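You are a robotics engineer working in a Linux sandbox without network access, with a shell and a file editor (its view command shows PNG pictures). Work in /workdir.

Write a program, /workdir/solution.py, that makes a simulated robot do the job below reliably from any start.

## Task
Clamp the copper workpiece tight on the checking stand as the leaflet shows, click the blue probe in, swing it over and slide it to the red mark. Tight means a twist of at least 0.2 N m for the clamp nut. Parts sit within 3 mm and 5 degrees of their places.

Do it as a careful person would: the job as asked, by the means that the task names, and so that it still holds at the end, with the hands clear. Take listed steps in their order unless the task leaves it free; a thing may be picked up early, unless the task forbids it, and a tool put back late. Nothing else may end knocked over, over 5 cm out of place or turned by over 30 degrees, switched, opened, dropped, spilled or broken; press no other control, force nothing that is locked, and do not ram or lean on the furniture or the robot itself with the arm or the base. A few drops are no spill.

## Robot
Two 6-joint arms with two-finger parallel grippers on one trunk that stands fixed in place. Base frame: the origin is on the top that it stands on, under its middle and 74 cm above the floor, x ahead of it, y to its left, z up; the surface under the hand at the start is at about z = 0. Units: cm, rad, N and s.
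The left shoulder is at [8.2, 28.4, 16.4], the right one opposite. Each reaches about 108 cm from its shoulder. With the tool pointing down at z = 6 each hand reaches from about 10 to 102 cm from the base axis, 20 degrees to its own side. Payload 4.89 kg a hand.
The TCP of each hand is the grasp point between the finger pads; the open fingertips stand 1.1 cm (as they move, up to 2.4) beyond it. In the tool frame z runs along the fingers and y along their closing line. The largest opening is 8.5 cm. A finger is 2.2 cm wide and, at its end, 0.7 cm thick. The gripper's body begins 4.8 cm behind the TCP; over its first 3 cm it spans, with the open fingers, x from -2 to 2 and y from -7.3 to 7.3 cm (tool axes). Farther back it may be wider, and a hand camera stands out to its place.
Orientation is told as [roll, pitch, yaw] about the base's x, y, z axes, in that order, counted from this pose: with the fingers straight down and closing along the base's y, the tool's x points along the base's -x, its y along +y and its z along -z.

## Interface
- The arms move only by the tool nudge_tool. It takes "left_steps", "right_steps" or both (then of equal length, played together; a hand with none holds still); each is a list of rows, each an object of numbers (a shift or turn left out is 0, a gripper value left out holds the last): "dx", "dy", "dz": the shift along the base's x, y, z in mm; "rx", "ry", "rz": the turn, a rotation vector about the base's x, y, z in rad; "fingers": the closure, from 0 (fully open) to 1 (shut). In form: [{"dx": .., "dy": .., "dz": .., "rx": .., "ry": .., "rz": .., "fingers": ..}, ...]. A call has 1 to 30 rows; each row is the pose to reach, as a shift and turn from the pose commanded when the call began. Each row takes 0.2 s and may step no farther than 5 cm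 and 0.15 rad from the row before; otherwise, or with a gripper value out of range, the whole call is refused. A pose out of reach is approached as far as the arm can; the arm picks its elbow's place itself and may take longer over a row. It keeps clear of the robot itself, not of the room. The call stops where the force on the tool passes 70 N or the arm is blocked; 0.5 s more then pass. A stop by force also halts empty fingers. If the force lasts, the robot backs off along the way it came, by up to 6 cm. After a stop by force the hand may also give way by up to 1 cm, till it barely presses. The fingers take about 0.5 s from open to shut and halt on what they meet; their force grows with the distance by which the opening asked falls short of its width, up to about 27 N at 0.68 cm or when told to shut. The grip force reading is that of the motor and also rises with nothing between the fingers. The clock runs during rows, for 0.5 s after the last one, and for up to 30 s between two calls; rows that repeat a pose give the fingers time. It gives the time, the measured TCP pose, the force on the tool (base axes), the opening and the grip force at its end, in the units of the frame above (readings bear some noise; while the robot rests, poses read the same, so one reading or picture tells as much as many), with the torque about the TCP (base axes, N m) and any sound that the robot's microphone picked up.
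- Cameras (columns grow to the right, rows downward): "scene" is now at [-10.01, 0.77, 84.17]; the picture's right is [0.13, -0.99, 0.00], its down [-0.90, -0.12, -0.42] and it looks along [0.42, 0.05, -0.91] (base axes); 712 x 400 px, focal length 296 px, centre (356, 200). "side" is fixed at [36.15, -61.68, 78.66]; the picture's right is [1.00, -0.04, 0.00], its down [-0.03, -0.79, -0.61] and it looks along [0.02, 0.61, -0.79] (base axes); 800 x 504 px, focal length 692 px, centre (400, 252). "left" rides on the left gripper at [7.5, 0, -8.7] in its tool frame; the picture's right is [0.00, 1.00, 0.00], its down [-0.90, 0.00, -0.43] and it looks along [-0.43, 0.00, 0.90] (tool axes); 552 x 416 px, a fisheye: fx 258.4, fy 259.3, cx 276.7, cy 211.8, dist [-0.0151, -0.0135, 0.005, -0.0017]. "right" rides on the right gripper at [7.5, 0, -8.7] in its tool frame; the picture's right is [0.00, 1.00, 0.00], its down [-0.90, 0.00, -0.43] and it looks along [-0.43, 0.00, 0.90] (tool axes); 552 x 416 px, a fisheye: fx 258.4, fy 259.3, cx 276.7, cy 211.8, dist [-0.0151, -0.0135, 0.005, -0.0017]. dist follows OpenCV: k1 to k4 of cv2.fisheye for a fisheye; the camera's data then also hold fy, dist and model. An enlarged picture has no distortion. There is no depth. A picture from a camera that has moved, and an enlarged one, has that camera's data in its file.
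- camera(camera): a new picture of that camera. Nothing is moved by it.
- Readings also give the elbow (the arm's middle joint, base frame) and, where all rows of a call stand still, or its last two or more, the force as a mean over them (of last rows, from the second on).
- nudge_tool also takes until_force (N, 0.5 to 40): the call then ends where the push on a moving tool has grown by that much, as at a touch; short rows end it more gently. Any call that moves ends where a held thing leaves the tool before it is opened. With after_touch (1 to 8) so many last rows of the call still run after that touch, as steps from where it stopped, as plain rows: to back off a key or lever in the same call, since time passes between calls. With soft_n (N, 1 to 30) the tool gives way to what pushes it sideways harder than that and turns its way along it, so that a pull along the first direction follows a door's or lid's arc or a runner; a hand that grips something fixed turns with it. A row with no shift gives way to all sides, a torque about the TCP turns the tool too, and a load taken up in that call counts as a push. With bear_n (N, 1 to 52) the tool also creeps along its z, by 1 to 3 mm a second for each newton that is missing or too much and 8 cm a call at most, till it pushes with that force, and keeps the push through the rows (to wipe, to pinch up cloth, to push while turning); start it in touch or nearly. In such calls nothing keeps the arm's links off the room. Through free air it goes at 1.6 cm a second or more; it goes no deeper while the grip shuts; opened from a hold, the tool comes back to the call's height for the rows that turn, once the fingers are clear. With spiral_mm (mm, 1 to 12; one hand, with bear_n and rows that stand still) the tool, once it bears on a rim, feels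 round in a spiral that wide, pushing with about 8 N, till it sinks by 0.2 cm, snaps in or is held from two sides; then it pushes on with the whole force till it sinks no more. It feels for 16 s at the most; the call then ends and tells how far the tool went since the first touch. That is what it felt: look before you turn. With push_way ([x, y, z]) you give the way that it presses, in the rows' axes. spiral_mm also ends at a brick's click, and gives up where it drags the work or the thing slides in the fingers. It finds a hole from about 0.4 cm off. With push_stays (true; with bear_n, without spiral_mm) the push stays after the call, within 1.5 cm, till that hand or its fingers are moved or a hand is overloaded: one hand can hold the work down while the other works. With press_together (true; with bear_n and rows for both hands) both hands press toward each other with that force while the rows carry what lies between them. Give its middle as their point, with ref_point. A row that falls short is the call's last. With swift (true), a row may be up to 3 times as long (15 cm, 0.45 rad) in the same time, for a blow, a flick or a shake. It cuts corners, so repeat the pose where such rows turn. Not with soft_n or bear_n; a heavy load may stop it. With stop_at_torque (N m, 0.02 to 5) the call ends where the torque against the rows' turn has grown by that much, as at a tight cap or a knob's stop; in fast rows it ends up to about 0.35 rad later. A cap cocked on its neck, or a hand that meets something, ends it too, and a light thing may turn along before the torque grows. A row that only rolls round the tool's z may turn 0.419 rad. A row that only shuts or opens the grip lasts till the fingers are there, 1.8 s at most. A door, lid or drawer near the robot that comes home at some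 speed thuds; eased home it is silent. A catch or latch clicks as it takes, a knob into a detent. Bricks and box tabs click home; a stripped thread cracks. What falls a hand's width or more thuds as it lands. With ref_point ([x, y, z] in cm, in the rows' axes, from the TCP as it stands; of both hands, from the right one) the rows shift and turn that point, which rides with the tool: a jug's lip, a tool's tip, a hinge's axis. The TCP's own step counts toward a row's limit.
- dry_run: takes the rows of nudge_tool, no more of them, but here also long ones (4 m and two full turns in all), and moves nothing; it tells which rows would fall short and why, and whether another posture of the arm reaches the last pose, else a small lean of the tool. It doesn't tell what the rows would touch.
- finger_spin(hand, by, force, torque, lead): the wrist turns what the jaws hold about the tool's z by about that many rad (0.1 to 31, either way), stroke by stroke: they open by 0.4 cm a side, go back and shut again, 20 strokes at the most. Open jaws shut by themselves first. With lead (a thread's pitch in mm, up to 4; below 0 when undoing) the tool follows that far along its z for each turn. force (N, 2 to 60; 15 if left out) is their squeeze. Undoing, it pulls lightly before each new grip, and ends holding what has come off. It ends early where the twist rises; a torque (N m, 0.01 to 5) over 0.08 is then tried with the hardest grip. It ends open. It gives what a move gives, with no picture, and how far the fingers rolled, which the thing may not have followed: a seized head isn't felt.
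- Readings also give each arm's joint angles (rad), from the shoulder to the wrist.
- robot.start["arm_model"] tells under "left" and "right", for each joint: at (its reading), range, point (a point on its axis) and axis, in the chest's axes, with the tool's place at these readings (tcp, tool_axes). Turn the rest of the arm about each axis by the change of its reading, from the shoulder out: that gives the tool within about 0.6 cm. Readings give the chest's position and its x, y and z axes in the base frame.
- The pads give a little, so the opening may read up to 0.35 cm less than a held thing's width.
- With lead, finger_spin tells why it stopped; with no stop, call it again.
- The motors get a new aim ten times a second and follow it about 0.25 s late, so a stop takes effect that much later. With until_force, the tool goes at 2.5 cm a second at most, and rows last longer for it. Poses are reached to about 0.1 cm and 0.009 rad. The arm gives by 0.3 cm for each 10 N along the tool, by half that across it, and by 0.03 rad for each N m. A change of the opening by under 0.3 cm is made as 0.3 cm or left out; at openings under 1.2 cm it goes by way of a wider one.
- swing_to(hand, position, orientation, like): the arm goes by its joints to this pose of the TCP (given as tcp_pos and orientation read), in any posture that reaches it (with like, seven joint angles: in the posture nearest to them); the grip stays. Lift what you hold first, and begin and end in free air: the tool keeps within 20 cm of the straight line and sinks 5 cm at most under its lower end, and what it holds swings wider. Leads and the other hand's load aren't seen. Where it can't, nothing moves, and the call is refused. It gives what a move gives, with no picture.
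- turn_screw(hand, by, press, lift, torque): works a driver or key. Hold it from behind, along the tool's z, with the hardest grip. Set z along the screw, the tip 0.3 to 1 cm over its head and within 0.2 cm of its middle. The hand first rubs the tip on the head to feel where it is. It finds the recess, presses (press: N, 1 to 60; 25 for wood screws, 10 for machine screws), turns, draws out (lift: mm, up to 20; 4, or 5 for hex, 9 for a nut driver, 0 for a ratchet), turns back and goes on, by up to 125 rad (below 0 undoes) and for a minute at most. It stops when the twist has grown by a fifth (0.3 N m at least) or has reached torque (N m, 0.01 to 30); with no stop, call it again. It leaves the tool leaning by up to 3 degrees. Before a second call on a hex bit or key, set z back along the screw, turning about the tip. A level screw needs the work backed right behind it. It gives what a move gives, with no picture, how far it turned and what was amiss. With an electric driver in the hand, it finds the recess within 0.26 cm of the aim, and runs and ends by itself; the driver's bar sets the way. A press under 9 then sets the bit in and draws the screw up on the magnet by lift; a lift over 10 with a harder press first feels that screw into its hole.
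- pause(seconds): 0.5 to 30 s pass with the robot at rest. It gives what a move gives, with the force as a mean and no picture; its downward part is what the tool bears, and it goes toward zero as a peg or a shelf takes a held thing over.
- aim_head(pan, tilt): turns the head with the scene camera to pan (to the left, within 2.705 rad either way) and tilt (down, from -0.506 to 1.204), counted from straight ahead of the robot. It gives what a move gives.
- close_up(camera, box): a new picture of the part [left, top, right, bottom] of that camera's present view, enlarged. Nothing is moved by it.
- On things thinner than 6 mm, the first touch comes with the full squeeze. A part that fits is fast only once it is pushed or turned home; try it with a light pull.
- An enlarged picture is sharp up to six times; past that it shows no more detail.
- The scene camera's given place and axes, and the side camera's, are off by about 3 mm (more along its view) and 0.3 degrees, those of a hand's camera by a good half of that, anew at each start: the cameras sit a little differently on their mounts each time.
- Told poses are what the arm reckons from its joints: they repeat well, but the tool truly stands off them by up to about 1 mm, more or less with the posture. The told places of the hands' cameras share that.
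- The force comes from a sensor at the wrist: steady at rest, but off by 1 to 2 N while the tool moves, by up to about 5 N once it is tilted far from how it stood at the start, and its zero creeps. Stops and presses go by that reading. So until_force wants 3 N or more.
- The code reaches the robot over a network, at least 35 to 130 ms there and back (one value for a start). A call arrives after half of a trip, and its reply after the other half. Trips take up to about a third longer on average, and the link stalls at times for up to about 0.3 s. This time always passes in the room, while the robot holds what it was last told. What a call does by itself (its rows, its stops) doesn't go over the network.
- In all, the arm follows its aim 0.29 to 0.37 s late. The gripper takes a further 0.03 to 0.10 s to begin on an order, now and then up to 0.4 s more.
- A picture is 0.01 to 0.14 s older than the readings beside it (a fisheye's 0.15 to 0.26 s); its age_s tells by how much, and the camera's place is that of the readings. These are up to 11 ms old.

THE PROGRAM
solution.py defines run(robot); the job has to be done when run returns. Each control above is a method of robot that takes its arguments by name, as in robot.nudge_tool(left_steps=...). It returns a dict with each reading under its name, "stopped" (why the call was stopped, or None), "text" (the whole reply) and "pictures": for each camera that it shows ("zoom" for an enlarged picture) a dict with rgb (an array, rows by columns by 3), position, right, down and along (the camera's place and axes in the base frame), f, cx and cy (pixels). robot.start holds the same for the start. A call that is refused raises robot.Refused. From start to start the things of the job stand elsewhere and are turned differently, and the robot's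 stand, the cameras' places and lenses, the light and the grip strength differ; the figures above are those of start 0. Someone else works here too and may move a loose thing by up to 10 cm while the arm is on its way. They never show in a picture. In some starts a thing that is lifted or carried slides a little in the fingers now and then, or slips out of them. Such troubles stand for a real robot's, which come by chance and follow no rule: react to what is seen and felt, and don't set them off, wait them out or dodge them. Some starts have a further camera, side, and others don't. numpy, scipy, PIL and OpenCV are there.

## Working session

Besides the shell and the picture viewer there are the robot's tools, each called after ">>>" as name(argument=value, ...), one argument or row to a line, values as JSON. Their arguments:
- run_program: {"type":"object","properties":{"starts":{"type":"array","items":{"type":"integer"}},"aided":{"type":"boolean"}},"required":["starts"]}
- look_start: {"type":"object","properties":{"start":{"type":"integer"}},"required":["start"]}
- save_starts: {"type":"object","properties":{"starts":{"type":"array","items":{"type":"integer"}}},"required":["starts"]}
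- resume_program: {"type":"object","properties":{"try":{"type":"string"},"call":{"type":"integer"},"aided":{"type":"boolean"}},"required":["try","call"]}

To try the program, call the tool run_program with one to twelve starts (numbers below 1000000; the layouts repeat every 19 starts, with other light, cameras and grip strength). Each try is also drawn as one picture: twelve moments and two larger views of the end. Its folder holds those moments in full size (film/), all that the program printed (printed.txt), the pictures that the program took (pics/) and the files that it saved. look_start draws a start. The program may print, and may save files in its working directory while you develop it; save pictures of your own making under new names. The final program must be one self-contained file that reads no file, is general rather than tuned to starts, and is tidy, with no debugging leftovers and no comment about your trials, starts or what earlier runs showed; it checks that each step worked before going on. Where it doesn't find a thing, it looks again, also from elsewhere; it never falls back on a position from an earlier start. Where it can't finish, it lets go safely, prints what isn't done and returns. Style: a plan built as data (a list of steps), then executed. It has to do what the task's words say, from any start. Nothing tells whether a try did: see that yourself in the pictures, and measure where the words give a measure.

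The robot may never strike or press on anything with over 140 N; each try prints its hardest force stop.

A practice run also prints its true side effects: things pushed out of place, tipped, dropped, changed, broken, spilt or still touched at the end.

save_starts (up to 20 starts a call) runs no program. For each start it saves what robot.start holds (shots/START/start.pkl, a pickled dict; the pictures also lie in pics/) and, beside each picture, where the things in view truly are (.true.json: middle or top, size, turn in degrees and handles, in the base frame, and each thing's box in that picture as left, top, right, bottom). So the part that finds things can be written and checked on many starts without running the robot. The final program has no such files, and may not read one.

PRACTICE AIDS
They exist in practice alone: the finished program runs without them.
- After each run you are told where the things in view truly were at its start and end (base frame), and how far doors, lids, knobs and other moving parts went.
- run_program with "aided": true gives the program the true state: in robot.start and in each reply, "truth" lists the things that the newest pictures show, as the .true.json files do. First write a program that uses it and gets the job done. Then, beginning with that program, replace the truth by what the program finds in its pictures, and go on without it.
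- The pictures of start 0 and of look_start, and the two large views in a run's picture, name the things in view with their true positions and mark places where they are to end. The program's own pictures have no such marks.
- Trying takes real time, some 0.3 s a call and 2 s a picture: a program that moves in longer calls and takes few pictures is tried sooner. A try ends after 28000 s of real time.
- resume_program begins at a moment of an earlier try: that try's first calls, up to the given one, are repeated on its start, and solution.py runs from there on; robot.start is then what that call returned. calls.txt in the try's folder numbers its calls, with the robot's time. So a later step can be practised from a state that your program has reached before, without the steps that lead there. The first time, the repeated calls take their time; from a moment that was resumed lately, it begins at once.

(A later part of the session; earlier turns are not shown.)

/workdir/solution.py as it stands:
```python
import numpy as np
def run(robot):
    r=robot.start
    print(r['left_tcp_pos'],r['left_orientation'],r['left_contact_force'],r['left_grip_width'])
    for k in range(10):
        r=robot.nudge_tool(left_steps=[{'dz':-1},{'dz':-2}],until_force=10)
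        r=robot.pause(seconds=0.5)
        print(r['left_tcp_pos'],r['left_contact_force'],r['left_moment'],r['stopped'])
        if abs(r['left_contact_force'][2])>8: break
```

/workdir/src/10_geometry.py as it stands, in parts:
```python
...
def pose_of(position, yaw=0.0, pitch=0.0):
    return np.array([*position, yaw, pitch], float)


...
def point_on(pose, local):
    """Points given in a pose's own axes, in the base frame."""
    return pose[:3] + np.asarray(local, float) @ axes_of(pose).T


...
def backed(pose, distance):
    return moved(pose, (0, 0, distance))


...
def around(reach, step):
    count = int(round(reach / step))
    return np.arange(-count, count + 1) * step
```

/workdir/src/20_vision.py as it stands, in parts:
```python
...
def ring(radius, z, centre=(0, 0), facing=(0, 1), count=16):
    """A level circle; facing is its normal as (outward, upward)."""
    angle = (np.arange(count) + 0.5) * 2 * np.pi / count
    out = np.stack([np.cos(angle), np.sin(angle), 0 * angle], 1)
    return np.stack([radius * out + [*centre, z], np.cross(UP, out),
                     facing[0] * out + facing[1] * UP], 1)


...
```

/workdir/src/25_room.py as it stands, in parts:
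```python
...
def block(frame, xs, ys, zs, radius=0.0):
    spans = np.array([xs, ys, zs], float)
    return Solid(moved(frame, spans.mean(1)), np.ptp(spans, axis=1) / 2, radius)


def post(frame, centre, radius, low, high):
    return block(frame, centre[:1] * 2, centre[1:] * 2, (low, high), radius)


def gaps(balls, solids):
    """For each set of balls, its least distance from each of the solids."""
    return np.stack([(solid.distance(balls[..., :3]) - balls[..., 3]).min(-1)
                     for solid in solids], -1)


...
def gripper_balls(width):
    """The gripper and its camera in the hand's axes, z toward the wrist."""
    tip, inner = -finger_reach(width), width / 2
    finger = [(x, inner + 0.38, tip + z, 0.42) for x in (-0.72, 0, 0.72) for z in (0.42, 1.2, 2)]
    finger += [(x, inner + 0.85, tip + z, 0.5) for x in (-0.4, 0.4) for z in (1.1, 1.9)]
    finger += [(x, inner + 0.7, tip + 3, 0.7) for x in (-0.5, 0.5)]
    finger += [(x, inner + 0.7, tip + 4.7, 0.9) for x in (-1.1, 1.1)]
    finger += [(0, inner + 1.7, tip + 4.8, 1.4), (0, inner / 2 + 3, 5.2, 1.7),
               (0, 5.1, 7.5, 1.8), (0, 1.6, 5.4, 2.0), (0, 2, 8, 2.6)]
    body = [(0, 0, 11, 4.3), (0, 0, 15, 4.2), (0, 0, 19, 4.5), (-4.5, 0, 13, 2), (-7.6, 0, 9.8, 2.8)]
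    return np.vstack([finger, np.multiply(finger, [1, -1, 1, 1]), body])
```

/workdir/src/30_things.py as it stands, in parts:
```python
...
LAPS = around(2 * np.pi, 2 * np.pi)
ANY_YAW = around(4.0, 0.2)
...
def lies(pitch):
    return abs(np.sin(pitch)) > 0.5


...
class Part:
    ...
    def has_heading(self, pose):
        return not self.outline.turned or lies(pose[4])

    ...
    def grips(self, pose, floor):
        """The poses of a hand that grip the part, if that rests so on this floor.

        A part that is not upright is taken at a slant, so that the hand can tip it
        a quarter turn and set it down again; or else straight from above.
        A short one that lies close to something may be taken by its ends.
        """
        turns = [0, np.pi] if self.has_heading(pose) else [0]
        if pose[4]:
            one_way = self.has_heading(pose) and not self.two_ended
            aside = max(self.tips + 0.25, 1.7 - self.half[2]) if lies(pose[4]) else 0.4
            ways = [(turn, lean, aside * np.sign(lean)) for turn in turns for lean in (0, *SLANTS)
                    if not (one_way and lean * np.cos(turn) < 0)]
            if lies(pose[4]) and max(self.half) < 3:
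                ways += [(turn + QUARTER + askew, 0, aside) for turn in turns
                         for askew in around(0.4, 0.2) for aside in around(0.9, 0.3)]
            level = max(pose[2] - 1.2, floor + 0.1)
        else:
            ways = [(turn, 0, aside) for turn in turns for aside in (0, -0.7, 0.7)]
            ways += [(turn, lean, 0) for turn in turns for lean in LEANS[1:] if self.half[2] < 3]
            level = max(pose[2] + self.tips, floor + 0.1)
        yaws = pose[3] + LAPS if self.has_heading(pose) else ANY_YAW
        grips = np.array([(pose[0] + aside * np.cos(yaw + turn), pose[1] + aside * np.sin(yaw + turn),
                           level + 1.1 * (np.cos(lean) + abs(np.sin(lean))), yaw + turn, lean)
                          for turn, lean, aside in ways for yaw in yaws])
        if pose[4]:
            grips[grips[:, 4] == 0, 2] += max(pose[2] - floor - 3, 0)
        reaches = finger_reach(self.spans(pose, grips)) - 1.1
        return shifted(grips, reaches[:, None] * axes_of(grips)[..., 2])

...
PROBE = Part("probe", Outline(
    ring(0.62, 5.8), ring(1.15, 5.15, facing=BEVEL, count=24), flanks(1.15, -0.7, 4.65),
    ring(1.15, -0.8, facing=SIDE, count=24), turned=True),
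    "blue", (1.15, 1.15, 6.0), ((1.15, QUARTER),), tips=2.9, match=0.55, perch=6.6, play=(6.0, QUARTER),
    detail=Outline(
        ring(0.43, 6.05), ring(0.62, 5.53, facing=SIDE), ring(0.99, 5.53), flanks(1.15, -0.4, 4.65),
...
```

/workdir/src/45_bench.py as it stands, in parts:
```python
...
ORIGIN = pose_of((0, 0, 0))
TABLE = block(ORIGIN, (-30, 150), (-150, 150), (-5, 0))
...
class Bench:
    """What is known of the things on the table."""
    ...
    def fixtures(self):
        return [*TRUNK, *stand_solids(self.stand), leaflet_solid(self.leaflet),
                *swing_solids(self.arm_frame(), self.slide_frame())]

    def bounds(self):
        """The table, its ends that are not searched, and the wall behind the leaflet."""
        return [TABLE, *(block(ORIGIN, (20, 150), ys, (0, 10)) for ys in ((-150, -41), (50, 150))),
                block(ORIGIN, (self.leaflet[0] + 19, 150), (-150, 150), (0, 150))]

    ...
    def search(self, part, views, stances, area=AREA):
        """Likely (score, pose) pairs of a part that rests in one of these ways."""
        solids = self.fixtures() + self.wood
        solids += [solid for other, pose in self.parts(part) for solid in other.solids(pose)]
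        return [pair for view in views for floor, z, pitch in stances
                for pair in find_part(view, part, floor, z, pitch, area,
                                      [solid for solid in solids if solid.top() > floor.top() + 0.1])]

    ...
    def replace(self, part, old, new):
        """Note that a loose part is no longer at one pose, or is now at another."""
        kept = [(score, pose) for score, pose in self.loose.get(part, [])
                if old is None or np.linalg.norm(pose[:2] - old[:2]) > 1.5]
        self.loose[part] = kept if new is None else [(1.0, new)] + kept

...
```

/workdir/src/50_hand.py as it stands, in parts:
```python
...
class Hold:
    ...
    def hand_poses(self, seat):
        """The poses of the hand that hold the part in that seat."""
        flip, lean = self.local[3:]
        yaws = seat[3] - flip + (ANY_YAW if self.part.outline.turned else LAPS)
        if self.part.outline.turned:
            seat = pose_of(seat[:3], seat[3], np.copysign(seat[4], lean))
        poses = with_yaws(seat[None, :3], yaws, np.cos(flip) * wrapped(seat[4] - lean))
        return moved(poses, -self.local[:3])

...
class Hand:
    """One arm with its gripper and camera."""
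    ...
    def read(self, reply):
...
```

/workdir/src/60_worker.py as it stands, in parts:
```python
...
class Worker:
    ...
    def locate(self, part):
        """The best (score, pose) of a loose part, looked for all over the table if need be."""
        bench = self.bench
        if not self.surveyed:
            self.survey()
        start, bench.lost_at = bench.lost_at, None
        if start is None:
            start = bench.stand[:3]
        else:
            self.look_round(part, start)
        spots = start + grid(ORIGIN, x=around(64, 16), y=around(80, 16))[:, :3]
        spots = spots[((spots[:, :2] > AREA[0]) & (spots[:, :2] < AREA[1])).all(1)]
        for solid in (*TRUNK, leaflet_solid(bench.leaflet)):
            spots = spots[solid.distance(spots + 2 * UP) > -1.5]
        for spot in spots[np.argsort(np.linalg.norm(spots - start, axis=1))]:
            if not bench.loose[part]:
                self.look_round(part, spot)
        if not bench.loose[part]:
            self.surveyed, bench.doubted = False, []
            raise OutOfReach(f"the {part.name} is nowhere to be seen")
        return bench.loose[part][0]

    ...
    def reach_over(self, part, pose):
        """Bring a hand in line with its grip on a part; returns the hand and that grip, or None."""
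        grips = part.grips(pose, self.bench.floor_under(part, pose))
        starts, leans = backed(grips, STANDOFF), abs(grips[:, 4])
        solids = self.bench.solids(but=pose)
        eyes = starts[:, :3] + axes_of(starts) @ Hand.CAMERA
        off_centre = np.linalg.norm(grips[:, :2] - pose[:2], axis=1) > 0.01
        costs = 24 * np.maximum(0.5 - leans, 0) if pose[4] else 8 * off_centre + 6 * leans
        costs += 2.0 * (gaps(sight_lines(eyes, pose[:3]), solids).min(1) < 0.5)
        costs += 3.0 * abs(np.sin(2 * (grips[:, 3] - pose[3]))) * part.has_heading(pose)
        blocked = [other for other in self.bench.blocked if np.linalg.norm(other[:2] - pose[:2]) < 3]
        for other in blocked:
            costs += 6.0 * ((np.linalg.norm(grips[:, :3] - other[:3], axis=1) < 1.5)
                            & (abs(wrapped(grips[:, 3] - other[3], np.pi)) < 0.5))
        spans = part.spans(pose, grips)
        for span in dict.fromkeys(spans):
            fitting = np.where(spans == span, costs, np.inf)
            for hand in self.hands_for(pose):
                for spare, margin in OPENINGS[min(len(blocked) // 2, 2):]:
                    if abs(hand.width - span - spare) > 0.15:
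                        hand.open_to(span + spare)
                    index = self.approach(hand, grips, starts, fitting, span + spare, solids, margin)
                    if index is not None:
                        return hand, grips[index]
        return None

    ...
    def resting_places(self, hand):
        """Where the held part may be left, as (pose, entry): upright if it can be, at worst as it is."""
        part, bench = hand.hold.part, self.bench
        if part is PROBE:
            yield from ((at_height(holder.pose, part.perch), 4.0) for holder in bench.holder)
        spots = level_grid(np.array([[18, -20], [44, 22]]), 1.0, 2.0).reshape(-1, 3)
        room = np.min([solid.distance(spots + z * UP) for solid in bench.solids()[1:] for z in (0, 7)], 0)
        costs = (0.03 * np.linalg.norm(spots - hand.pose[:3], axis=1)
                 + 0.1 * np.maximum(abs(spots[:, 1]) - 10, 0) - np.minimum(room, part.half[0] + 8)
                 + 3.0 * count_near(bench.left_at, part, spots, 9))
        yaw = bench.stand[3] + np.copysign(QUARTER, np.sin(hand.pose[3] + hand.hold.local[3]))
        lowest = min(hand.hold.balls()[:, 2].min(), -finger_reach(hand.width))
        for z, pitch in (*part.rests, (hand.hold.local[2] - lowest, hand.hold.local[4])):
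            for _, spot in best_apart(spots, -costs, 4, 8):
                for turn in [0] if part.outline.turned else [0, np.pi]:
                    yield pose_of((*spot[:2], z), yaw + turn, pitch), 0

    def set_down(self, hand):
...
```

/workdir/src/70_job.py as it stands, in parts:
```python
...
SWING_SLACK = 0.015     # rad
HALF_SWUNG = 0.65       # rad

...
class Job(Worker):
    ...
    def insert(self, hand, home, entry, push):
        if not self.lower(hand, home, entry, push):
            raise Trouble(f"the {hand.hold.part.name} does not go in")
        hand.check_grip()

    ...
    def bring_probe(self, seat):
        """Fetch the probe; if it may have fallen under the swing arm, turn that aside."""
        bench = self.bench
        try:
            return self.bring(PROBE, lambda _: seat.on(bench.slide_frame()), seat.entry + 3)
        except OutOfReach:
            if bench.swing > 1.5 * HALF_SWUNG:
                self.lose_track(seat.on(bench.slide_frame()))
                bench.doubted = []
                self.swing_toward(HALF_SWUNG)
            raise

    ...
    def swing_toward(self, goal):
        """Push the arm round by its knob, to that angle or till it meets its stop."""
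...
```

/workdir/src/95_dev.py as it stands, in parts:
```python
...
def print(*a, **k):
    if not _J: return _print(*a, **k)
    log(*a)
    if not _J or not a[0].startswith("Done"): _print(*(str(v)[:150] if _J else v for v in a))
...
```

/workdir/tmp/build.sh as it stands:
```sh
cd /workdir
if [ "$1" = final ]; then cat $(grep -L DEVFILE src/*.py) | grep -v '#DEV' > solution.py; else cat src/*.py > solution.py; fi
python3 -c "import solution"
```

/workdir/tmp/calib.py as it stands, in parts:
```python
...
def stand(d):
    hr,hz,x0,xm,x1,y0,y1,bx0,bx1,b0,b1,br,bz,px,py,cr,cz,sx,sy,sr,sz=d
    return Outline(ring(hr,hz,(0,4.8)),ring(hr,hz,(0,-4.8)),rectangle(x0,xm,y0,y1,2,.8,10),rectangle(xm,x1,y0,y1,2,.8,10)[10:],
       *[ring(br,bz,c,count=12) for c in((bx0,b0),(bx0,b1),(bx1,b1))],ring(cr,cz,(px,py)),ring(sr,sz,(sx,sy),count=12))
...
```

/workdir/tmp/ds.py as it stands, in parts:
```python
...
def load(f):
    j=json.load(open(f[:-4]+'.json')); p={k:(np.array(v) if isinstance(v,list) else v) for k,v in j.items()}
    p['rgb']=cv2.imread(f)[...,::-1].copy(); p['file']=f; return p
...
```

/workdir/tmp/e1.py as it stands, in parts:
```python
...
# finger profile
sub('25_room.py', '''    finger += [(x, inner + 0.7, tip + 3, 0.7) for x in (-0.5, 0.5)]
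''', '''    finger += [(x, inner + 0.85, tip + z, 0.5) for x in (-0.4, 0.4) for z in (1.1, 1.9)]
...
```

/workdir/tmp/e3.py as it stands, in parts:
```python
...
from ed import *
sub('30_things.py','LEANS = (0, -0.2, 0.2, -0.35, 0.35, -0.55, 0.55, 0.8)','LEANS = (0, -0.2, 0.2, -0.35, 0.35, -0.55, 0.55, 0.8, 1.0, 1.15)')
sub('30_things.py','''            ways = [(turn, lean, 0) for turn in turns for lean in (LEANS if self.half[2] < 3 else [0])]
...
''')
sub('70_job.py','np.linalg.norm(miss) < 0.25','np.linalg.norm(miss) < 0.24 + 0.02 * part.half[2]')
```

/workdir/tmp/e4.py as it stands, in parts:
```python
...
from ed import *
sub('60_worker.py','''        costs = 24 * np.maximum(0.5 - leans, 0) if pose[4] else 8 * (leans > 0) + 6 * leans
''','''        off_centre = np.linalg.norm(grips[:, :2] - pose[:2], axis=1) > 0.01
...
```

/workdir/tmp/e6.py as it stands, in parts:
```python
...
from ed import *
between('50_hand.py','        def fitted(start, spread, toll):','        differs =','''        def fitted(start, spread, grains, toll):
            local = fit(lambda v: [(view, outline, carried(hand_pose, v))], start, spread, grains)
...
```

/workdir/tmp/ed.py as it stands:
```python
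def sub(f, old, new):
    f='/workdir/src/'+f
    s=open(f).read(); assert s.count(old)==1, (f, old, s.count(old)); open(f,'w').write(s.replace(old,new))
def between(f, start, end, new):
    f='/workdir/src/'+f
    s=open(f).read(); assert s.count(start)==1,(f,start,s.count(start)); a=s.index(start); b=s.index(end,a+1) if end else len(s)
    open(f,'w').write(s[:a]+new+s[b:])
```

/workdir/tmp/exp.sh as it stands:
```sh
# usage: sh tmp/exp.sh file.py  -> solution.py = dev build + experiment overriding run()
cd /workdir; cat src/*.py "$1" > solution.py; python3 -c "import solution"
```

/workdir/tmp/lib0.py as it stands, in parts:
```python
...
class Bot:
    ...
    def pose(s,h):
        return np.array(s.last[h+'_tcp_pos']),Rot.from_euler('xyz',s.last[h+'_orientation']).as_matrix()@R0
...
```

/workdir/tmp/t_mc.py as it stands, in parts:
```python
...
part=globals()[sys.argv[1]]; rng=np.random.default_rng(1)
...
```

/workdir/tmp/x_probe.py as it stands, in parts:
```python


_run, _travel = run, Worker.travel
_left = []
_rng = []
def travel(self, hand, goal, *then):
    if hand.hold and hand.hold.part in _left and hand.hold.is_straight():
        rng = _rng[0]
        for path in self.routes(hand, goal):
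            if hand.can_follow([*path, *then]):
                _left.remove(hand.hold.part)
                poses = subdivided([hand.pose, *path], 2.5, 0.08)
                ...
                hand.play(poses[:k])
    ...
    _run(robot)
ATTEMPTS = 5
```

```bash
cd /workdir; python3 - <<'E'
import sys; sys.path.insert(0,'tmp')
from ed import *
sub('25_room.py','''    return np.vstack([finger, np''','''    body += [(*point, 1.1) for point in ring(3.4, 8.8, count=12)[:, 0]]
    return np.vstack([finger, np''')
sub('30_things.py','''        A short one that lies close to something may be taken by its ends.
''','''        Close to something, a short one may be taken by its ends, a long one off its middle.
''')
sub('30_things.py','''            level = max(pose[2] - 1.2, floor + 0.1)
''','''            level = max(pose[2] - 1.2, floor + 0.1)
            if self.patch:
                ways += [(turn, 0, share * aside * np.cos(turn)) for turn in turns for share in (0.4, 0.8)]
                level += 0.3
'''.replace('self.patch','self is PROBE'))
sub('70_job.py','HALF_SWUNG = 0.65       # rad','SWUNG_ASIDE = 0.35      # rad')
sub('70_job.py','bench.swing > 1.5 * HALF_SWUNG','bench.swing > 2 * SWUNG_ASIDE')
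sub('70_job.py','swing_toward(HALF_SWUNG)','swing_toward(SWUNG_ASIDE)')
sub('45_bench.py','''        """The table, its ends that are not searched, and the wall behind the leaflet."""
        return [TABLE, *(block(ORIGIN, (20, 150), ys, (0, 10)) for ys in ((-150, -41), (50, 150))),
''','''        """The table, the things at its ends, and the wall behind the leaflet."""
        ends = self.stand[1] + np.array([[-150, -35], [55, 150]])
        return [TABLE, *(block(ORIGIN, (20, 150), ys, (0, 6)) for ys in ends),
''')
sub('60_worker.py','''        spots = spots[((spots[:, :2] > AREA[0]) & (spots[:, :2] < AREA[1])).all(1)]
''','''        spots = spots[((spots[:, :2] > AREA[0] - (0, 8)) & (spots[:, :2] < AREA[1])).all(1)]
''')
sub('50_hand.py','''(ANY_YAW if self.part.outline.turned else LAPS)''','''(LAPS if self.part.has_heading(seat) else ANY_YAW)''')
sub('60_worker.py','''                for turn in [0] if part.outline.turned else [0, np.pi]:
                    yield pose_of((*spot[:2], z), yaw + turn, pitch), 0
''','''                place = pose_of((*spot[:2], z), yaw, pitch)
                yield place, 0
                if part.has_heading(place):
                    yield place + [0, 0, 0, np.pi, 0], 0
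''')
sub('60_worker.py','''        costs = 24 * np.maximum(0.5 - leans, 0) if pose[4] else 8 * off_centre + 6 * leans
''','''        costs = 24 * np.maximum(0.5 - leans, 0) if pose[4] else 8 * off_centre + 6 * leans
''')
E
sh tmp/build.sh; cat tmp/t_mc.py | head -60; ls -la tmp/benches.pkl
```

```text
import sys,time,pickle; sys.path[:0]=['.','tmp']
from replay import *
class R: start=pickle.load(open('shots/0/start.pkl','rb'))
H=[Hand(R,n,[]) for n in ('left','right')]
part=globals()[sys.argv[1]]; rng=np.random.default_rng(1)
for run in sys.argv[3:]:
    B,V=replay(run); B.find_loose(V[0],V[1:]); B.loose={p:f for p,f in B.loose.items() if p in (WASHER,PROBE)}
    S=B.solids()
    bad=n=near=0
    while n<int(sys.argv[2]):
        pose=pose_of((rng.uniform(10,57),rng.uniform(-20,33),part.rests[0][0]),rng.uniform(-3.14,3.14)*(part is WORKPIECE))
        balls=Hold(part,pose,0).balls()
        if part is not WORKPIECE: balls=np.array([[*pose[:2],z,part.half[1]] for z in (.5,2*part.half[2]-part.half[1])])
        g=gaps(balls,S[1:]).min()
        if g<.1: continue
        n+=1
        if g>7: continue
        grips=part.grips(pose,0); starts=backed(grips,STANDOFF); ok=False; best=-9
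        for spare,margin in OPENINGS[::-1]:
            for h in H:
                room=np.min([gaps(h.balls(shifted(grips,s*(starts-grips)[:,:3]+.25*UP),2*part.half[1]+spare),S) for s in (0,.15,.3,.5,.75,1)],0)
                r=room.min(1); best=max(best,r.max())
                if r.max()>=margin: ok=True; break
            if ok: break
        if not ok: bad+=1; k=room[r.argmax()].argmin(); print('  none',pose[[0,1,3]],'gap %.2f best %.2f'%(g,best),'solid',S[k].pose[:3],flush=True)
    print(part.name,bad,'of',n)
-rw-r--r-- 1 agent agent 4027 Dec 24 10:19 tmp/benches.pkl
```

```bash
cd /workdir; python3 - <<'E'
import sys; sys.path.insert(0,'tmp')
from ed import *
between('30_things.py','''            if lies(pose[4]) and max(self.half) < 3:''','''        else:
            ways = [(turn, 0, aside) for turn in turns for aside in (0, -0.7''','''            level = max(pose[2] - 1.2, floor + 0.1)
            if lies(pose[4]) and max(self.half) < 3:
                ways += [(turn + QUARTER + askew, 0, aside) for turn in turns
                         for askew in around(0.4, 0.2) for aside in around(0.9, 0.3)]
            elif lies(pose[4]) and self.outline.turned:
                ways += [(turn, 0, share * aside * np.cos(turn)) for turn in turns for share in (0.4, 0.8)]
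                level += 0.3
''')
E
sed -n 44,82p src/30_things.py; sh tmp/build.sh; cat tmp/replay.py; ls runs | grep -E "^05[29]" | tr '\n' ' '; ls runs/059_start399/
```

```text
    def grips(self, pose, floor):
        """The poses of a hand that grip the part, if that rests so on this floor.

        A part that is not upright is taken at a slant, so that the hand can tip it
        a quarter turn and set it down again; or else straight from above.
        Close to something, a short one may be taken by its ends, a long one off its middle.
        """
        turns = [0, np.pi] if self.has_heading(pose) else [0]
        if pose[4]:
            one_way = self.has_heading(pose) and not self.two_ended
            aside = max(self.tips + 0.25, 1.7 - self.half[2]) if lies(pose[4]) else 0.4
            ways = [(turn, lean, aside * np.sign(lean)) for turn in turns for lean in (0, *SLANTS)
                    if not (one_way and lean * np.cos(turn) < 0)]
            level = max(pose[2] - 1.2, floor + 0.1)
            if lies(pose[4]) and max(self.half) < 3:
                ways += [(turn + QUARTER + askew, 0, aside) for turn in turns
                         for askew in around(0.4, 0.2) for aside in around(0.9, 0.3)]
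            elif lies(pose[4]) and self.outline.turned:
                ways += [(turn, 0, share * aside * np.cos(turn)) for turn in turns for share in (0.4, 0.8)]
                level += 0.3
        else:
            ways = [(turn, 0, aside) for turn in turns for aside in (0, -0.7, 0.7)]
            ways += [(turn, lean, 0) for turn in turns for lean in LEANS[1:] if self.half[2] < 3]
            level = max(pose[2] + self.tips, floor + 0.1)
        yaws = pose[3] + LAPS if self.has_heading(pose) else ANY_YAW
        grips = np.array([(pose[0] + aside * np.cos(yaw + turn), pose[1] + aside * np.sin(yaw + turn),
                           level + 1.1 * (np.cos(lean) + abs(np.sin(lean))), yaw + turn, lean)
                          for turn, lean, aside in ways for yaw in yaws])
        if pose[4]:
            grips[grips[:, 4] == 0, 2] += max(pose[2] - floor - 3, 0)
        reaches = finger_reach(self.spans(pose, grips)) - 1.1
        return shifted(grips, reaches[:, None] * axes_of(grips)[..., 2])

    def solids(self, pose):
        length, width, height = self.half
        if self.outline.turned:
            return [post(pose, (0, 0), width, -height, height)]
        return [block(pose, (-length, length), (-width, width), (-height, 0.4)),
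import sys,time; sys.path[:0]=['.','tmp']
from ds import *
from solution import *
import re
def replay(run, nth=0):
    """bench + views of the nth survey in a run"""
    F=[f for f in sorted(glob.glob('runs/%s/pics/*zoom.png'%run)) if json.load(open(f[:-4]+'.json'))['position'][2]>70]
    txt=open('runs/%s/log.txt'%run).read()
    st=np.array(re.search(r'bearings \[(.*?)\]',txt)[1].split(),float)
    ov=View(load(F[0]))
    def sighting(m): ov.correct(m); return [(ov,STAND,st)]
    mount=fit(sighting,np.zeros(6),[.3,.3,.5]+[.005]*3,(.35,.2,.15)); ov.correct(mount)
    B=Bench(); B.find_fixtures(ov); B.stand=st; B.swing=B.find_swing_arm(ov)[1][3]-B.stand[3]
    V=[View(load(f),mount) for f in F[1+7*nth:8+7*nth]]
    return B,V
052_start308 052_start310 052_start311 052_start312 052_start313 052_start314 052_start315 052_start316 052_start317 052_start319 052_start320 052_start322 059_start399 059_start400 059_start401 059_start402 059_start403 059_start404 059_start405 059_start406 059_start407 059_start408 059_start409 059_start410 calls.txt
film
film.png
log.txt
notes.pkl
pics
printed.txt
solution.py
```

```bash
cd /workdir; cat > tmp/t_ring.py <<'E'
import sys,time,pickle,re,glob; sys.path[:0]=['.','tmp']
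from solution import *
import solution as M
class R: start=pickle.load(open('shots/0/start.pkl','rb'))
H={n:Hand(R,n,[]) for n in ('left','right')}
ringballs=np.array([(*p,1.1) for p in ring(3.4,8.8,count=12)[:,0]])
# for every approach logged in the real batches: room of the new ring against fixtures
for d in sorted(glob.glob('runs/05[29]_*')):
    txt=open(d+'/log.txt').read()
    m=re.search(r'bearings \[(.*?)\] \[(.*?)\] (\S+)',txt)
    B=Bench(); B.stand,B.leaflet=(np.array(m[i].split(),float) for i in (1,2)); B.swing=np.radians(float(m[3]))
    S=B.fixtures()+[post(pose_of(B.stand[:3]+(-14.2,-18,0)),(0,0),1.15,0,12.6)]
    out=[]
    for l in txt.split('\n'):
        if 'Done: tighten' in l: S=S[:-1]
        if 'Done: put the probe' in l: break
        a=re.search(r'\] approach (\w+) \[(.*?)\] room (\S+)',l)
        if a:
            p=np.array(a[2].split(),float)
            b=np.array([np.hstack([point_on(backed(p,k),ringballs[:,:3]),ringballs[:,3:]]) for k in (0,1,2,4)])
            g=gaps(b,S).min()
            if g<0.8: out.append('%s ring %.2f was %s'%(p,g,a[3]))
    print(d[-8:],int(d.split('start')[1])%19,out)
E
python3 tmp/t_ring.py
```

```text
start308 4 []
start310 6 []
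start311 7 ['[10.59 -1.29  2.68 -3.2   0.  ] ring 0.78 was 0.68']
start312 8 []
start313 9 []
start314 10 []
start315 11 []
start316 12 []
start317 13 ['[ 23.25 -18.29   4.28   0.6    0.  ] ring 0.72 was 0.95']
start319 15 []
start320 16 []
start322 18 []
start399 0 []
start400 1 []
start401 2 []
start402 3 []
start403 4 []
start404 5 []
start405 6 []
start406 7 ['[10.75 -1.4   2.68 -3.2   0.  ] ring 0.78 was 0.68']
start407 8 []
start408 9 []
start409 10 []
start410 11 []
```

```bash
cd /workdir; sed -i 's/^ATTEMPTS = 5/ATTEMPTS = 6/' tmp/x_probe.py; sh tmp/exp.sh tmp/x_probe.py
```

```text
(no output)
```

>>> run_program(
  starts=[71,72,75,77,78,79,80,81],
)

```text
start 71: the program ran to its end; ended at 301 s after 178 calls; force stops 0; side effects: none; picture: runs/067_start71/film.png
truly, at the start (base frame, cm): locating pin middle [24.7, 9.5, 1.5], turned -21.0 degrees; locating pin middle [38.6, 10.6, 1.5], turned -158.0 degrees; copper test workpiece middle [17.8, -9.5, 0.8], turned -158.0 degrees; clamp washer middle [44.5, 10.5, 2.1], turned -90.0 degrees; clamp nut middle [28.0, 0.4, 0.8], turned -37.0 degrees; gauging probe middle [27.0, -23.0, 6.6], turned -90.0 degrees; probe leaflet middle [60.6, 3.2, 13.3], turned -93.0 degrees; notebook middle [60.0, 35.0, 0.7], turned -84.0 degrees; probe slide middle [40.9, -16.8, 7.9], slid to 0.0 (shut 0.0, open 4.2); swing arm middle [42.3, -15.3, 8.0], turned to 80.0 degrees (shut 0.0, open 80.0); scrap tray middle [36.0, -45.8, 1.5], turned -90.0 degrees
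truly, at the end (base frame, cm): locating pin middle [24.7, 9.5, 1.5], turned -21.0 degrees; locating pin middle [38.6, 10.6, 1.5], turned -158.0 degrees; copper test workpiece middle [17.8, -9.5, 0.8], turned -158.0 degrees; clamp washer middle [44.5, 10.5, 2.1], turned -90.0 degrees; clamp nut middle [28.0, 0.4, 0.8], turned -37.0 degrees; gauging probe middle [35.7, -7.7, 9.8], turned 135.0 degrees; swing arm middle [37.6, -10.1, 8.0], turned to -0.0 degrees (shut 0.0, open 80.0); probe slide middle [35.7, -9.1, 7.9], slid to 0.08 (shut 0.0, open 4.2); probe leaflet middle [60.6, 3.2, 13.3], turned -93.0 degrees
truly, parts that move: probe slide slides from 0 (shut) to 42 (open) mm: 0 at the start, 0 to 1.9 on the way, 0.8 at the end; swing arm turns from 0 (shut) to 80 (open) degrees: 80 at the start, -0 to 80 on the way, -0 at the end
Setback while trying to put the probe in its socket: dropped for a test.
The job is done.

start 72: the program ran to its end; ended at 1217 s after 855 calls; force stops 0; side effects: none; picture: runs/067_start72/film.png
truly, at the start (base frame, cm): locating pin middle [47.0, 18.1, 1.5], turned 130.0 degrees; locating pin middle [24.4, 17.7, 1.5], turned -65.0 degrees; copper test workpiece middle [16.1, 2.7, 0.8], turned 145.0 degrees; clamp washer middle [39.5, 5.5, 2.1], turned -90.0 degrees; clamp nut middle [38.1, 0.5, 0.8], turned 117.0 degrees; gauging probe middle [22.0, -28.0, 6.6], turned -90.0 degrees; probe leaflet middle [56.9, -11.0, 13.3], turned -90.0 degrees; swing arm middle [37.3, -20.3, 8.0], turned to 80.0 degrees (shut 0.0, open 80.0); notebook middle [55.0, 30.0, 0.7], turned -84.0 degrees; probe slide middle [35.9, -21.8, 7.9], slid to 0.0 (shut 0.0, open 4.2)
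truly, at the end (base frame, cm): locating pin middle [47.0, 18.1, 1.5], turned 130.0 degrees; locating pin middle [24.4, 17.7, 1.5], turned -65.0 degrees; copper test workpiece middle [16.1, 2.7, 0.8], turned 145.0 degrees; clamp washer middle [39.5, 5.5, 2.1], turned -90.0 degrees; clamp nut middle [38.1, 0.5, 0.8], turned 117.0 degrees; gauging probe middle [30.5, -15.7, 9.8], turned -13.0 degrees; probe leaflet middle [56.9, -11.0, 13.3], turned -90.0 degrees; swing arm middle [33.1, -17.2, 8.0], turned to 22.8 degrees (shut 0.0, open 80.0); probe slide middle [31.0, -16.9, 7.9], slid to 0.0 (shut 0.0, open 4.2); notebook middle [55.0, 30.0, 0.7], turned -84.0 degrees
truly, parts that move: swing arm turns from 0 (shut) to 80 (open) degrees: 80 at the start, 22.8 to 80 on the way, 22.8 at the end; probe slide slides from 0 (shut) to 42 (open) mm: 0 at the start, 0 to 0 on the way, 0 at the end
Setback while trying to put the probe in its socket: dropped for a test.
Setback while trying to put the probe in its socket: the probe is not in its place.
Setback while trying to put the probe in its socket: the probe is nowhere to be seen.
Setback while trying to put the probe in its socket: the probe is nowhere to be seen.
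Setback while trying to put the probe in its socket: the probe is nowhere to be seen.
Setback while trying to put the probe in its socket: the probe is nowhere to be seen.
Not done: put the probe in its socket; see that the probe has clicked in; swing the probe over.

start 75: the program ran to its end; ended at 2145 s after 1800 calls; force stops 0; side effects: none; picture: runs/067_start75/film.png
truly, at the start (base frame, cm): locating pin middle [42.8, 19.0, 1.5], turned -2.0 degrees; locating pin middle [13.8, -17.8, 1.5], turned -48.0 degrees; copper test workpiece middle [9.1, 17.5, 0.8], turned 87.0 degrees; clamp washer middle [39.5, 5.5, 2.1], turned -90.0 degrees; clamp nut middle [19.1, -5.3, 0.8], turned 45.0 degrees; gauging probe middle [22.0, -28.0, 6.6], turned -90.0 degrees; probe leaflet middle [56.4, -3.3, 13.3], turned -91.0 degrees; swing arm middle [37.3, -20.3, 8.0], turned to 80.0 degrees (shut 0.0, open 80.0); notebook middle [55.0, 30.0, 0.7], turned -84.0 degrees; probe slide middle [35.9, -21.8, 7.9], slid to 0.0 (shut 0.0, open 4.2)
truly, at the end (base frame, cm): locating pin middle [42.8, 19.0, 1.5], turned -2.0 degrees; locating pin middle [13.8, -17.8, 1.5], turned -48.0 degrees; copper test workpiece middle [9.1, 17.5, 0.8], turned 87.0 degrees; clamp washer middle [39.5, 5.5, 2.1], turned -90.0 degrees; clamp nut middle [19.1, -5.3, 0.8], turned 45.0 degrees; gauging probe middle [28.2, -30.9, 1.2], turned -31.0 degrees; swing arm middle [33.1, -17.1, 8.0], turned to 22.0 degrees (shut 0.0, open 80.0); probe slide middle [31.0, -16.8, 7.9], slid to 0.0 (shut 0.0, open 4.2); probe leaflet middle [56.4, -3.3, 13.3], turned -91.0 degrees; notebook middle [55.0, 30.0, 0.7], turned -84.0 degrees
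truly, parts that move: swing arm turns from 0 (shut) to 80 (open) degrees: 80 at the start, 22 to 80 on the way, 22 at the end; probe slide slides from 0 (shut) to 42 (open) mm: 0 at the start, 0 to 0 on the way, 0 at the end
Setback while trying to put the probe in its socket: dropped for a test.
Setback while trying to put the probe in its socket: the probe is nowhere to be seen.
Setback while trying to put the probe in its socket: the probe is nowhere to be seen.
Setback while trying to put the probe in its socket: the probe is nowhere to be seen.
Setback while trying to put the probe in its socket: the probe is nowhere to be seen.
Setback while trying to put the probe in its socket: the probe is nowhere to be seen.
Not done: put the probe in its socket; see that the probe has clicked in; swing the probe over.

start 77: the program ran to its end; ended at 1572 s after 1193 calls; force stops 0; side effects: none; picture: runs/067_start77/film.png
truly, at the start (base frame, cm): locating pin middle [15.1, -9.7, 1.5], turned 178.0 degrees; locating pin middle [22.9, -2.1, 1.5], turned -150.0 degrees; copper test workpiece middle [17.3, 6.2, 0.8], turned -111.0 degrees; clamp washer middle [44.5, 5.5, 2.1], turned -90.0 degrees; clamp nut middle [36.4, 17.6, 0.8], turned -95.0 degrees; gauging probe middle [27.0, -28.0, 6.6], turned -90.0 degrees; swing arm middle [42.3, -20.3, 8.0], turned to 80.0 degrees (shut 0.0, open 80.0); probe slide middle [40.9, -21.8, 7.9], slid to 0.0 (shut 0.0, open 4.2); probe leaflet middle [60.6, -5.5, 13.3], turned -88.0 degrees; notebook middle [60.0, 30.0, 0.7], turned -84.0 degrees
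truly, at the end (base frame, cm): locating pin middle [15.1, -9.7, 1.5], turned 178.0 degrees; locating pin middle [22.9, -2.1, 1.5], turned -150.0 degrees; copper test workpiece middle [17.3, 6.2, 0.8], turned -111.0 degrees; clamp washer middle [44.5, 5.5, 2.1], turned -90.0 degrees; clamp nut middle [36.4, 17.6, 0.8], turned -95.0 degrees; gauging probe middle [31.5, -24.9, 1.2], turned -12.0 degrees; swing arm middle [38.1, -17.1, 8.0], turned to 21.7 degrees (shut 0.0, open 80.0); probe slide middle [36.0, -16.8, 7.9], slid to 0.0 (shut 0.0, open 4.2); probe leaflet middle [60.6, -5.5, 13.3], turned -88.0 degrees
truly, parts that move: swing arm turns from 0 (shut) to 80 (open) degrees: 80 at the start, 21.7 to 80 on the way, 21.7 at the end; probe slide slides from 0 (shut) to 42 (open) mm: 0 at the start, 0 to 0 on the way, 0 at the end
Setback while trying to put the probe in its socket: dropped for a test.
Setback while trying to put the probe in its socket: the probe is nowhere to be seen.
Setback while trying to put the probe in its socket: the probe is nowhere to be seen.
Setback while trying to put the probe in its socket: the probe is nowhere to be seen.
Setback while trying to put the probe in its socket: the probe is nowhere to be seen.
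Setback while trying to put the probe in its socket: the probe is nowhere to be seen.
Not done: put the probe in its socket; see that the probe has clicked in; swing the probe over.

start 78: the program ran to its end; ended at 2090 s after 1610 calls; force stops 0; side effects: none; picture: runs/067_start78/film.png
truly, at the start (base frame, cm): locating pin middle [20.2, -3.2, 1.5], turned 68.0 degrees; locating pin middle [29.3, -16.7, 1.5], turned 95.0 degrees; copper test workpiece middle [18.5, 14.2, 0.8], turned -24.0 degrees; clamp washer middle [44.5, 10.5, 2.1], turned -90.0 degrees; clamp nut middle [48.1, 20.5, 0.8], turned -152.0 degrees; gauging probe middle [27.0, -23.0, 6.6], turned -90.0 degrees; probe leaflet middle [57.9, -11.9, 13.3], turned -88.0 degrees; swing arm middle [42.3, -15.3, 8.0], turned to 80.0 degrees (shut 0.0, open 80.0); probe slide middle [40.9, -16.8, 7.9], slid to 0.0 (shut 0.0, open 4.2); notebook middle [60.0, 35.0, 0.7], turned -84.0 degrees
truly, at the end (base frame, cm): locating pin middle [20.2, -3.2, 1.5], turned 68.0 degrees; locating pin middle [29.3, -16.7, 1.5], turned 95.0 degrees; copper test workpiece middle [18.5, 14.2, 0.8], turned -24.0 degrees; clamp washer middle [44.5, 10.5, 2.1], turned -90.0 degrees; clamp nut middle [48.1, 20.5, 0.8], turned -152.0 degrees; gauging probe middle [32.0, -24.0, 1.2], turned -43.0 degrees; probe leaflet middle [57.9, -11.9, 13.3], turned -88.0 degrees; swing arm middle [38.1, -12.2, 8.0], turned to 22.7 degrees (shut 0.0, open 80.0); probe slide middle [36.0, -11.9, 7.9], slid to 0.0 (shut 0.0, open 4.2)
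truly, parts that move: swing arm turns from 0 (shut) to 80 (open) degrees: 80 at the start, 22.7 to 80 on the way, 22.7 at the end; probe slide slides from 0 (shut) to 42 (open) mm: 0 at the start, 0 to 0 on the way, 0 at the end
Setback while trying to put the probe in its socket: dropped for a test.
Setback while trying to put the probe in its socket: the probe is nowhere to be seen.
Setback while trying to put the probe in its socket: the probe is nowhere to be seen.
Setback while trying to put the probe in its socket: the probe is nowhere to be seen.
Setback while trying to put the probe in its socket: the probe is nowhere to be seen.
Setback while trying to put the probe in its socket: the probe is nowhere to be seen.
Not done: put the probe in its socket; see that the probe has clicked in; swing the probe over.

start 79: the program ran to its end; ended at 473 s after 278 calls; force stops 0; side effects: none; picture: runs/067_start79/film.png
truly, at the start (base frame, cm): locating pin middle [35.7, 9.6, 1.5], turned -165.0 degrees; locating pin middle [20.5, -13.6, 1.5], turned -37.0 degrees; copper test workpiece middle [33.5, 27.7, 0.8], turned -6.0 degrees; clamp washer middle [44.5, 10.5, 2.1], turned -90.0 degrees; clamp nut middle [23.7, 3.5, 0.8], turned -105.0 degrees; gauging probe middle [27.0, -23.0, 6.6], turned -90.0 degrees; probe leaflet middle [59.5, -5.9, 13.3], turned -91.0 degrees; swing arm middle [42.3, -15.3, 8.0], turned to 80.0 degrees (shut 0.0, open 80.0); probe slide middle [40.9, -16.8, 7.9], slid to 0.0 (shut 0.0, open 4.2); notebook middle [60.0, 35.0, 0.7], turned -84.0 degrees
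truly, at the end (base frame, cm): locating pin middle [35.7, 9.6, 1.5], turned -165.0 degrees; locating pin middle [20.5, -13.6, 1.5], turned -37.0 degrees; copper test workpiece middle [33.5, 27.7, 0.8], turned -6.0 degrees; clamp washer middle [44.5, 10.5, 2.1], turned -90.0 degrees; clamp nut middle [23.7, 3.5, 0.8], turned -105.0 degrees; gauging probe middle [35.8, -7.7, 9.8], turned -21.0 degrees; swing arm middle [37.6, -10.1, 8.0], turned to -0.0 degrees (shut 0.0, open 80.0); probe slide middle [35.8, -9.1, 7.9], slid to 0.03 (shut 0.0, open 4.2); probe leaflet middle [59.7, -5.9, 13.3], turned -91.0 degrees
truly, parts that move: swing arm turns from 0 (shut) to 80 (open) degrees: 80 at the start, -0 to 80 on the way, -0 at the end; probe slide slides from 0 (shut) to 42 (open) mm: 0 at the start, 0 to 0.3 on the way, 0.3 at the end
Setback while trying to put the probe in its socket: dropped for a test.
Setback while trying to put the probe in its socket: the swing arm is not to be seen clearly.
The job is done.

start 80: the program ran to its end; ended at 809 s after 518 calls; force stops 0; side effects: none; picture: runs/067_start80/film.png
truly, at the start (base frame, cm): locating pin middle [26.1, -9.7, 1.5], turned 64.0 degrees; locating pin middle [41.1, 7.8, 1.5], turned -87.0 degrees; copper test workpiece middle [12.3, 8.2, 0.8], turned 45.0 degrees; clamp washer middle [44.5, 10.5, 2.1], turned -90.0 degrees; clamp nut middle [21.0, 1.5, 0.8], turned 89.0 degrees; gauging probe middle [27.0, -23.0, 6.6], turned -90.0 degrees; probe leaflet middle [60.4, -14.8, 13.3], turned -96.0 degrees; swing arm middle [42.3, -15.3, 8.0], turned to 80.0 degrees (shut 0.0, open 80.0); probe slide middle [40.9, -16.8, 7.9], slid to 0.0 (shut 0.0, open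 4.2); notebook middle [60.0, 35.0, 0.7], turned -84.0 degrees; scrap tray middle [36.0, -45.8, 1.5], turned -90.0 degrees; clogged element middle [41.0, -57.0, 2.8], turned -90.0 degrees
truly, at the end (base frame, cm): locating pin middle [26.1, -9.7, 1.5], turned 64.0 degrees; locating pin middle [41.1, 7.8, 1.5], turned -87.0 degrees; copper test workpiece middle [12.3, 8.2, 0.8], turned 45.0 degrees; clamp washer middle [44.5, 10.5, 2.1], turned -90.0 degrees; clamp nut middle [21.0, 1.5, 0.8], turned 89.0 degrees; gauging probe middle [35.8, -7.7, 9.8], turned 176.0 degrees; probe leaflet middle [60.4, -14.8, 13.3], turned -96.0 degrees; swing arm middle [37.6, -10.1, 8.0], turned to -0.0 degrees (shut 0.0, open 80.0); probe slide middle [35.8, -9.1, 7.9], slid to 0.0 (shut 0.0, open 4.2)
truly, parts that move: swing arm turns from 0 (shut) to 80 (open) degrees: 80 at the start, -0 to 80 on the way, -0 at the end; probe slide slides from 0 (shut) to 42 (open) mm: 0 at the start, 0 to 0.5 on the way, 0 at the end
Setback while trying to put the probe in its socket: dropped for a test.
Setback while trying to put the probe in its socket: the swing arm is not to be seen clearly.
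Setback while trying to put the probe in its socket: the swing arm is not to be seen clearly.
Setback while trying to put the probe in its socket: the probe is nowhere to be seen.
The job is done.

start 81: the program ran to its end; ended at 1589 s after 1246 calls; force stops 0; side effects: none; picture: runs/067_start81/film.png
truly, at the start (base frame, cm): locating pin middle [36.0, 34.3, 1.5], turned 78.0 degrees; locating pin middle [27.8, 26.8, 1.5], turned -104.0 degrees; copper test workpiece middle [17.7, 6.1, 0.8], turned -111.0 degrees; clamp washer middle [39.5, 15.5, 2.1], turned -90.0 degrees; clamp nut middle [47.2, 17.9, 0.8], turned 7.0 degrees; gauging probe middle [22.0, -18.0, 6.6], turned -90.0 degrees; probe leaflet middle [52.8, -12.8, 13.3], turned -96.0 degrees; swing arm middle [37.3, -10.3, 8.0], turned to 80.0 degrees (shut 0.0, open 80.0); probe slide middle [35.9, -11.8, 7.9], slid to 0.0 (shut 0.0, open 4.2); notebook middle [55.0, 40.0, 0.7], turned -84.0 degrees
truly, at the end (base frame, cm): locating pin middle [36.0, 34.3, 1.5], turned 78.0 degrees; locating pin middle [27.8, 26.8, 1.5], turned -104.0 degrees; copper test workpiece middle [17.7, 6.1, 0.8], turned -111.0 degrees; clamp washer middle [39.5, 15.5, 2.1], turned -90.0 degrees; clamp nut middle [47.2, 17.9, 0.8], turned 7.0 degrees; gauging probe middle [19.9, -37.6, 1.2], turned 137.0 degrees; probe leaflet middle [52.8, -12.8, 13.3], turned -96.0 degrees; swing arm middle [33.7, -8.2, 8.0], turned to 35.1 degrees (shut 0.0, open 80.0); probe slide middle [31.6, -8.4, 7.9], slid to -0.0 (shut 0.0, open 4.2)
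truly, parts that move: swing arm turns from 0 (shut) to 80 (open) degrees: 80 at the start, 35.1 to 80 on the way, 35.1 at the end; probe slide slides from 0 (shut) to 42 (open) mm: 0 at the start, 0 to 0 on the way, -0 at the end
Setback while trying to put the probe in its socket: dropped for a test.
Setback while trying to put the probe in its socket: the probe is nowhere to be seen.
Setback while trying to put the probe in its socket: the probe is nowhere to be seen.
Setback while trying to put the probe in its socket: the probe is nowhere to be seen.
Setback while trying to put the probe in its socket: the probe is nowhere to be seen.
Setback while trying to put the probe in its socket: the probe is nowhere to be seen.
Not done: put the probe in its socket; see that the probe has clicked in; swing the probe over.
```

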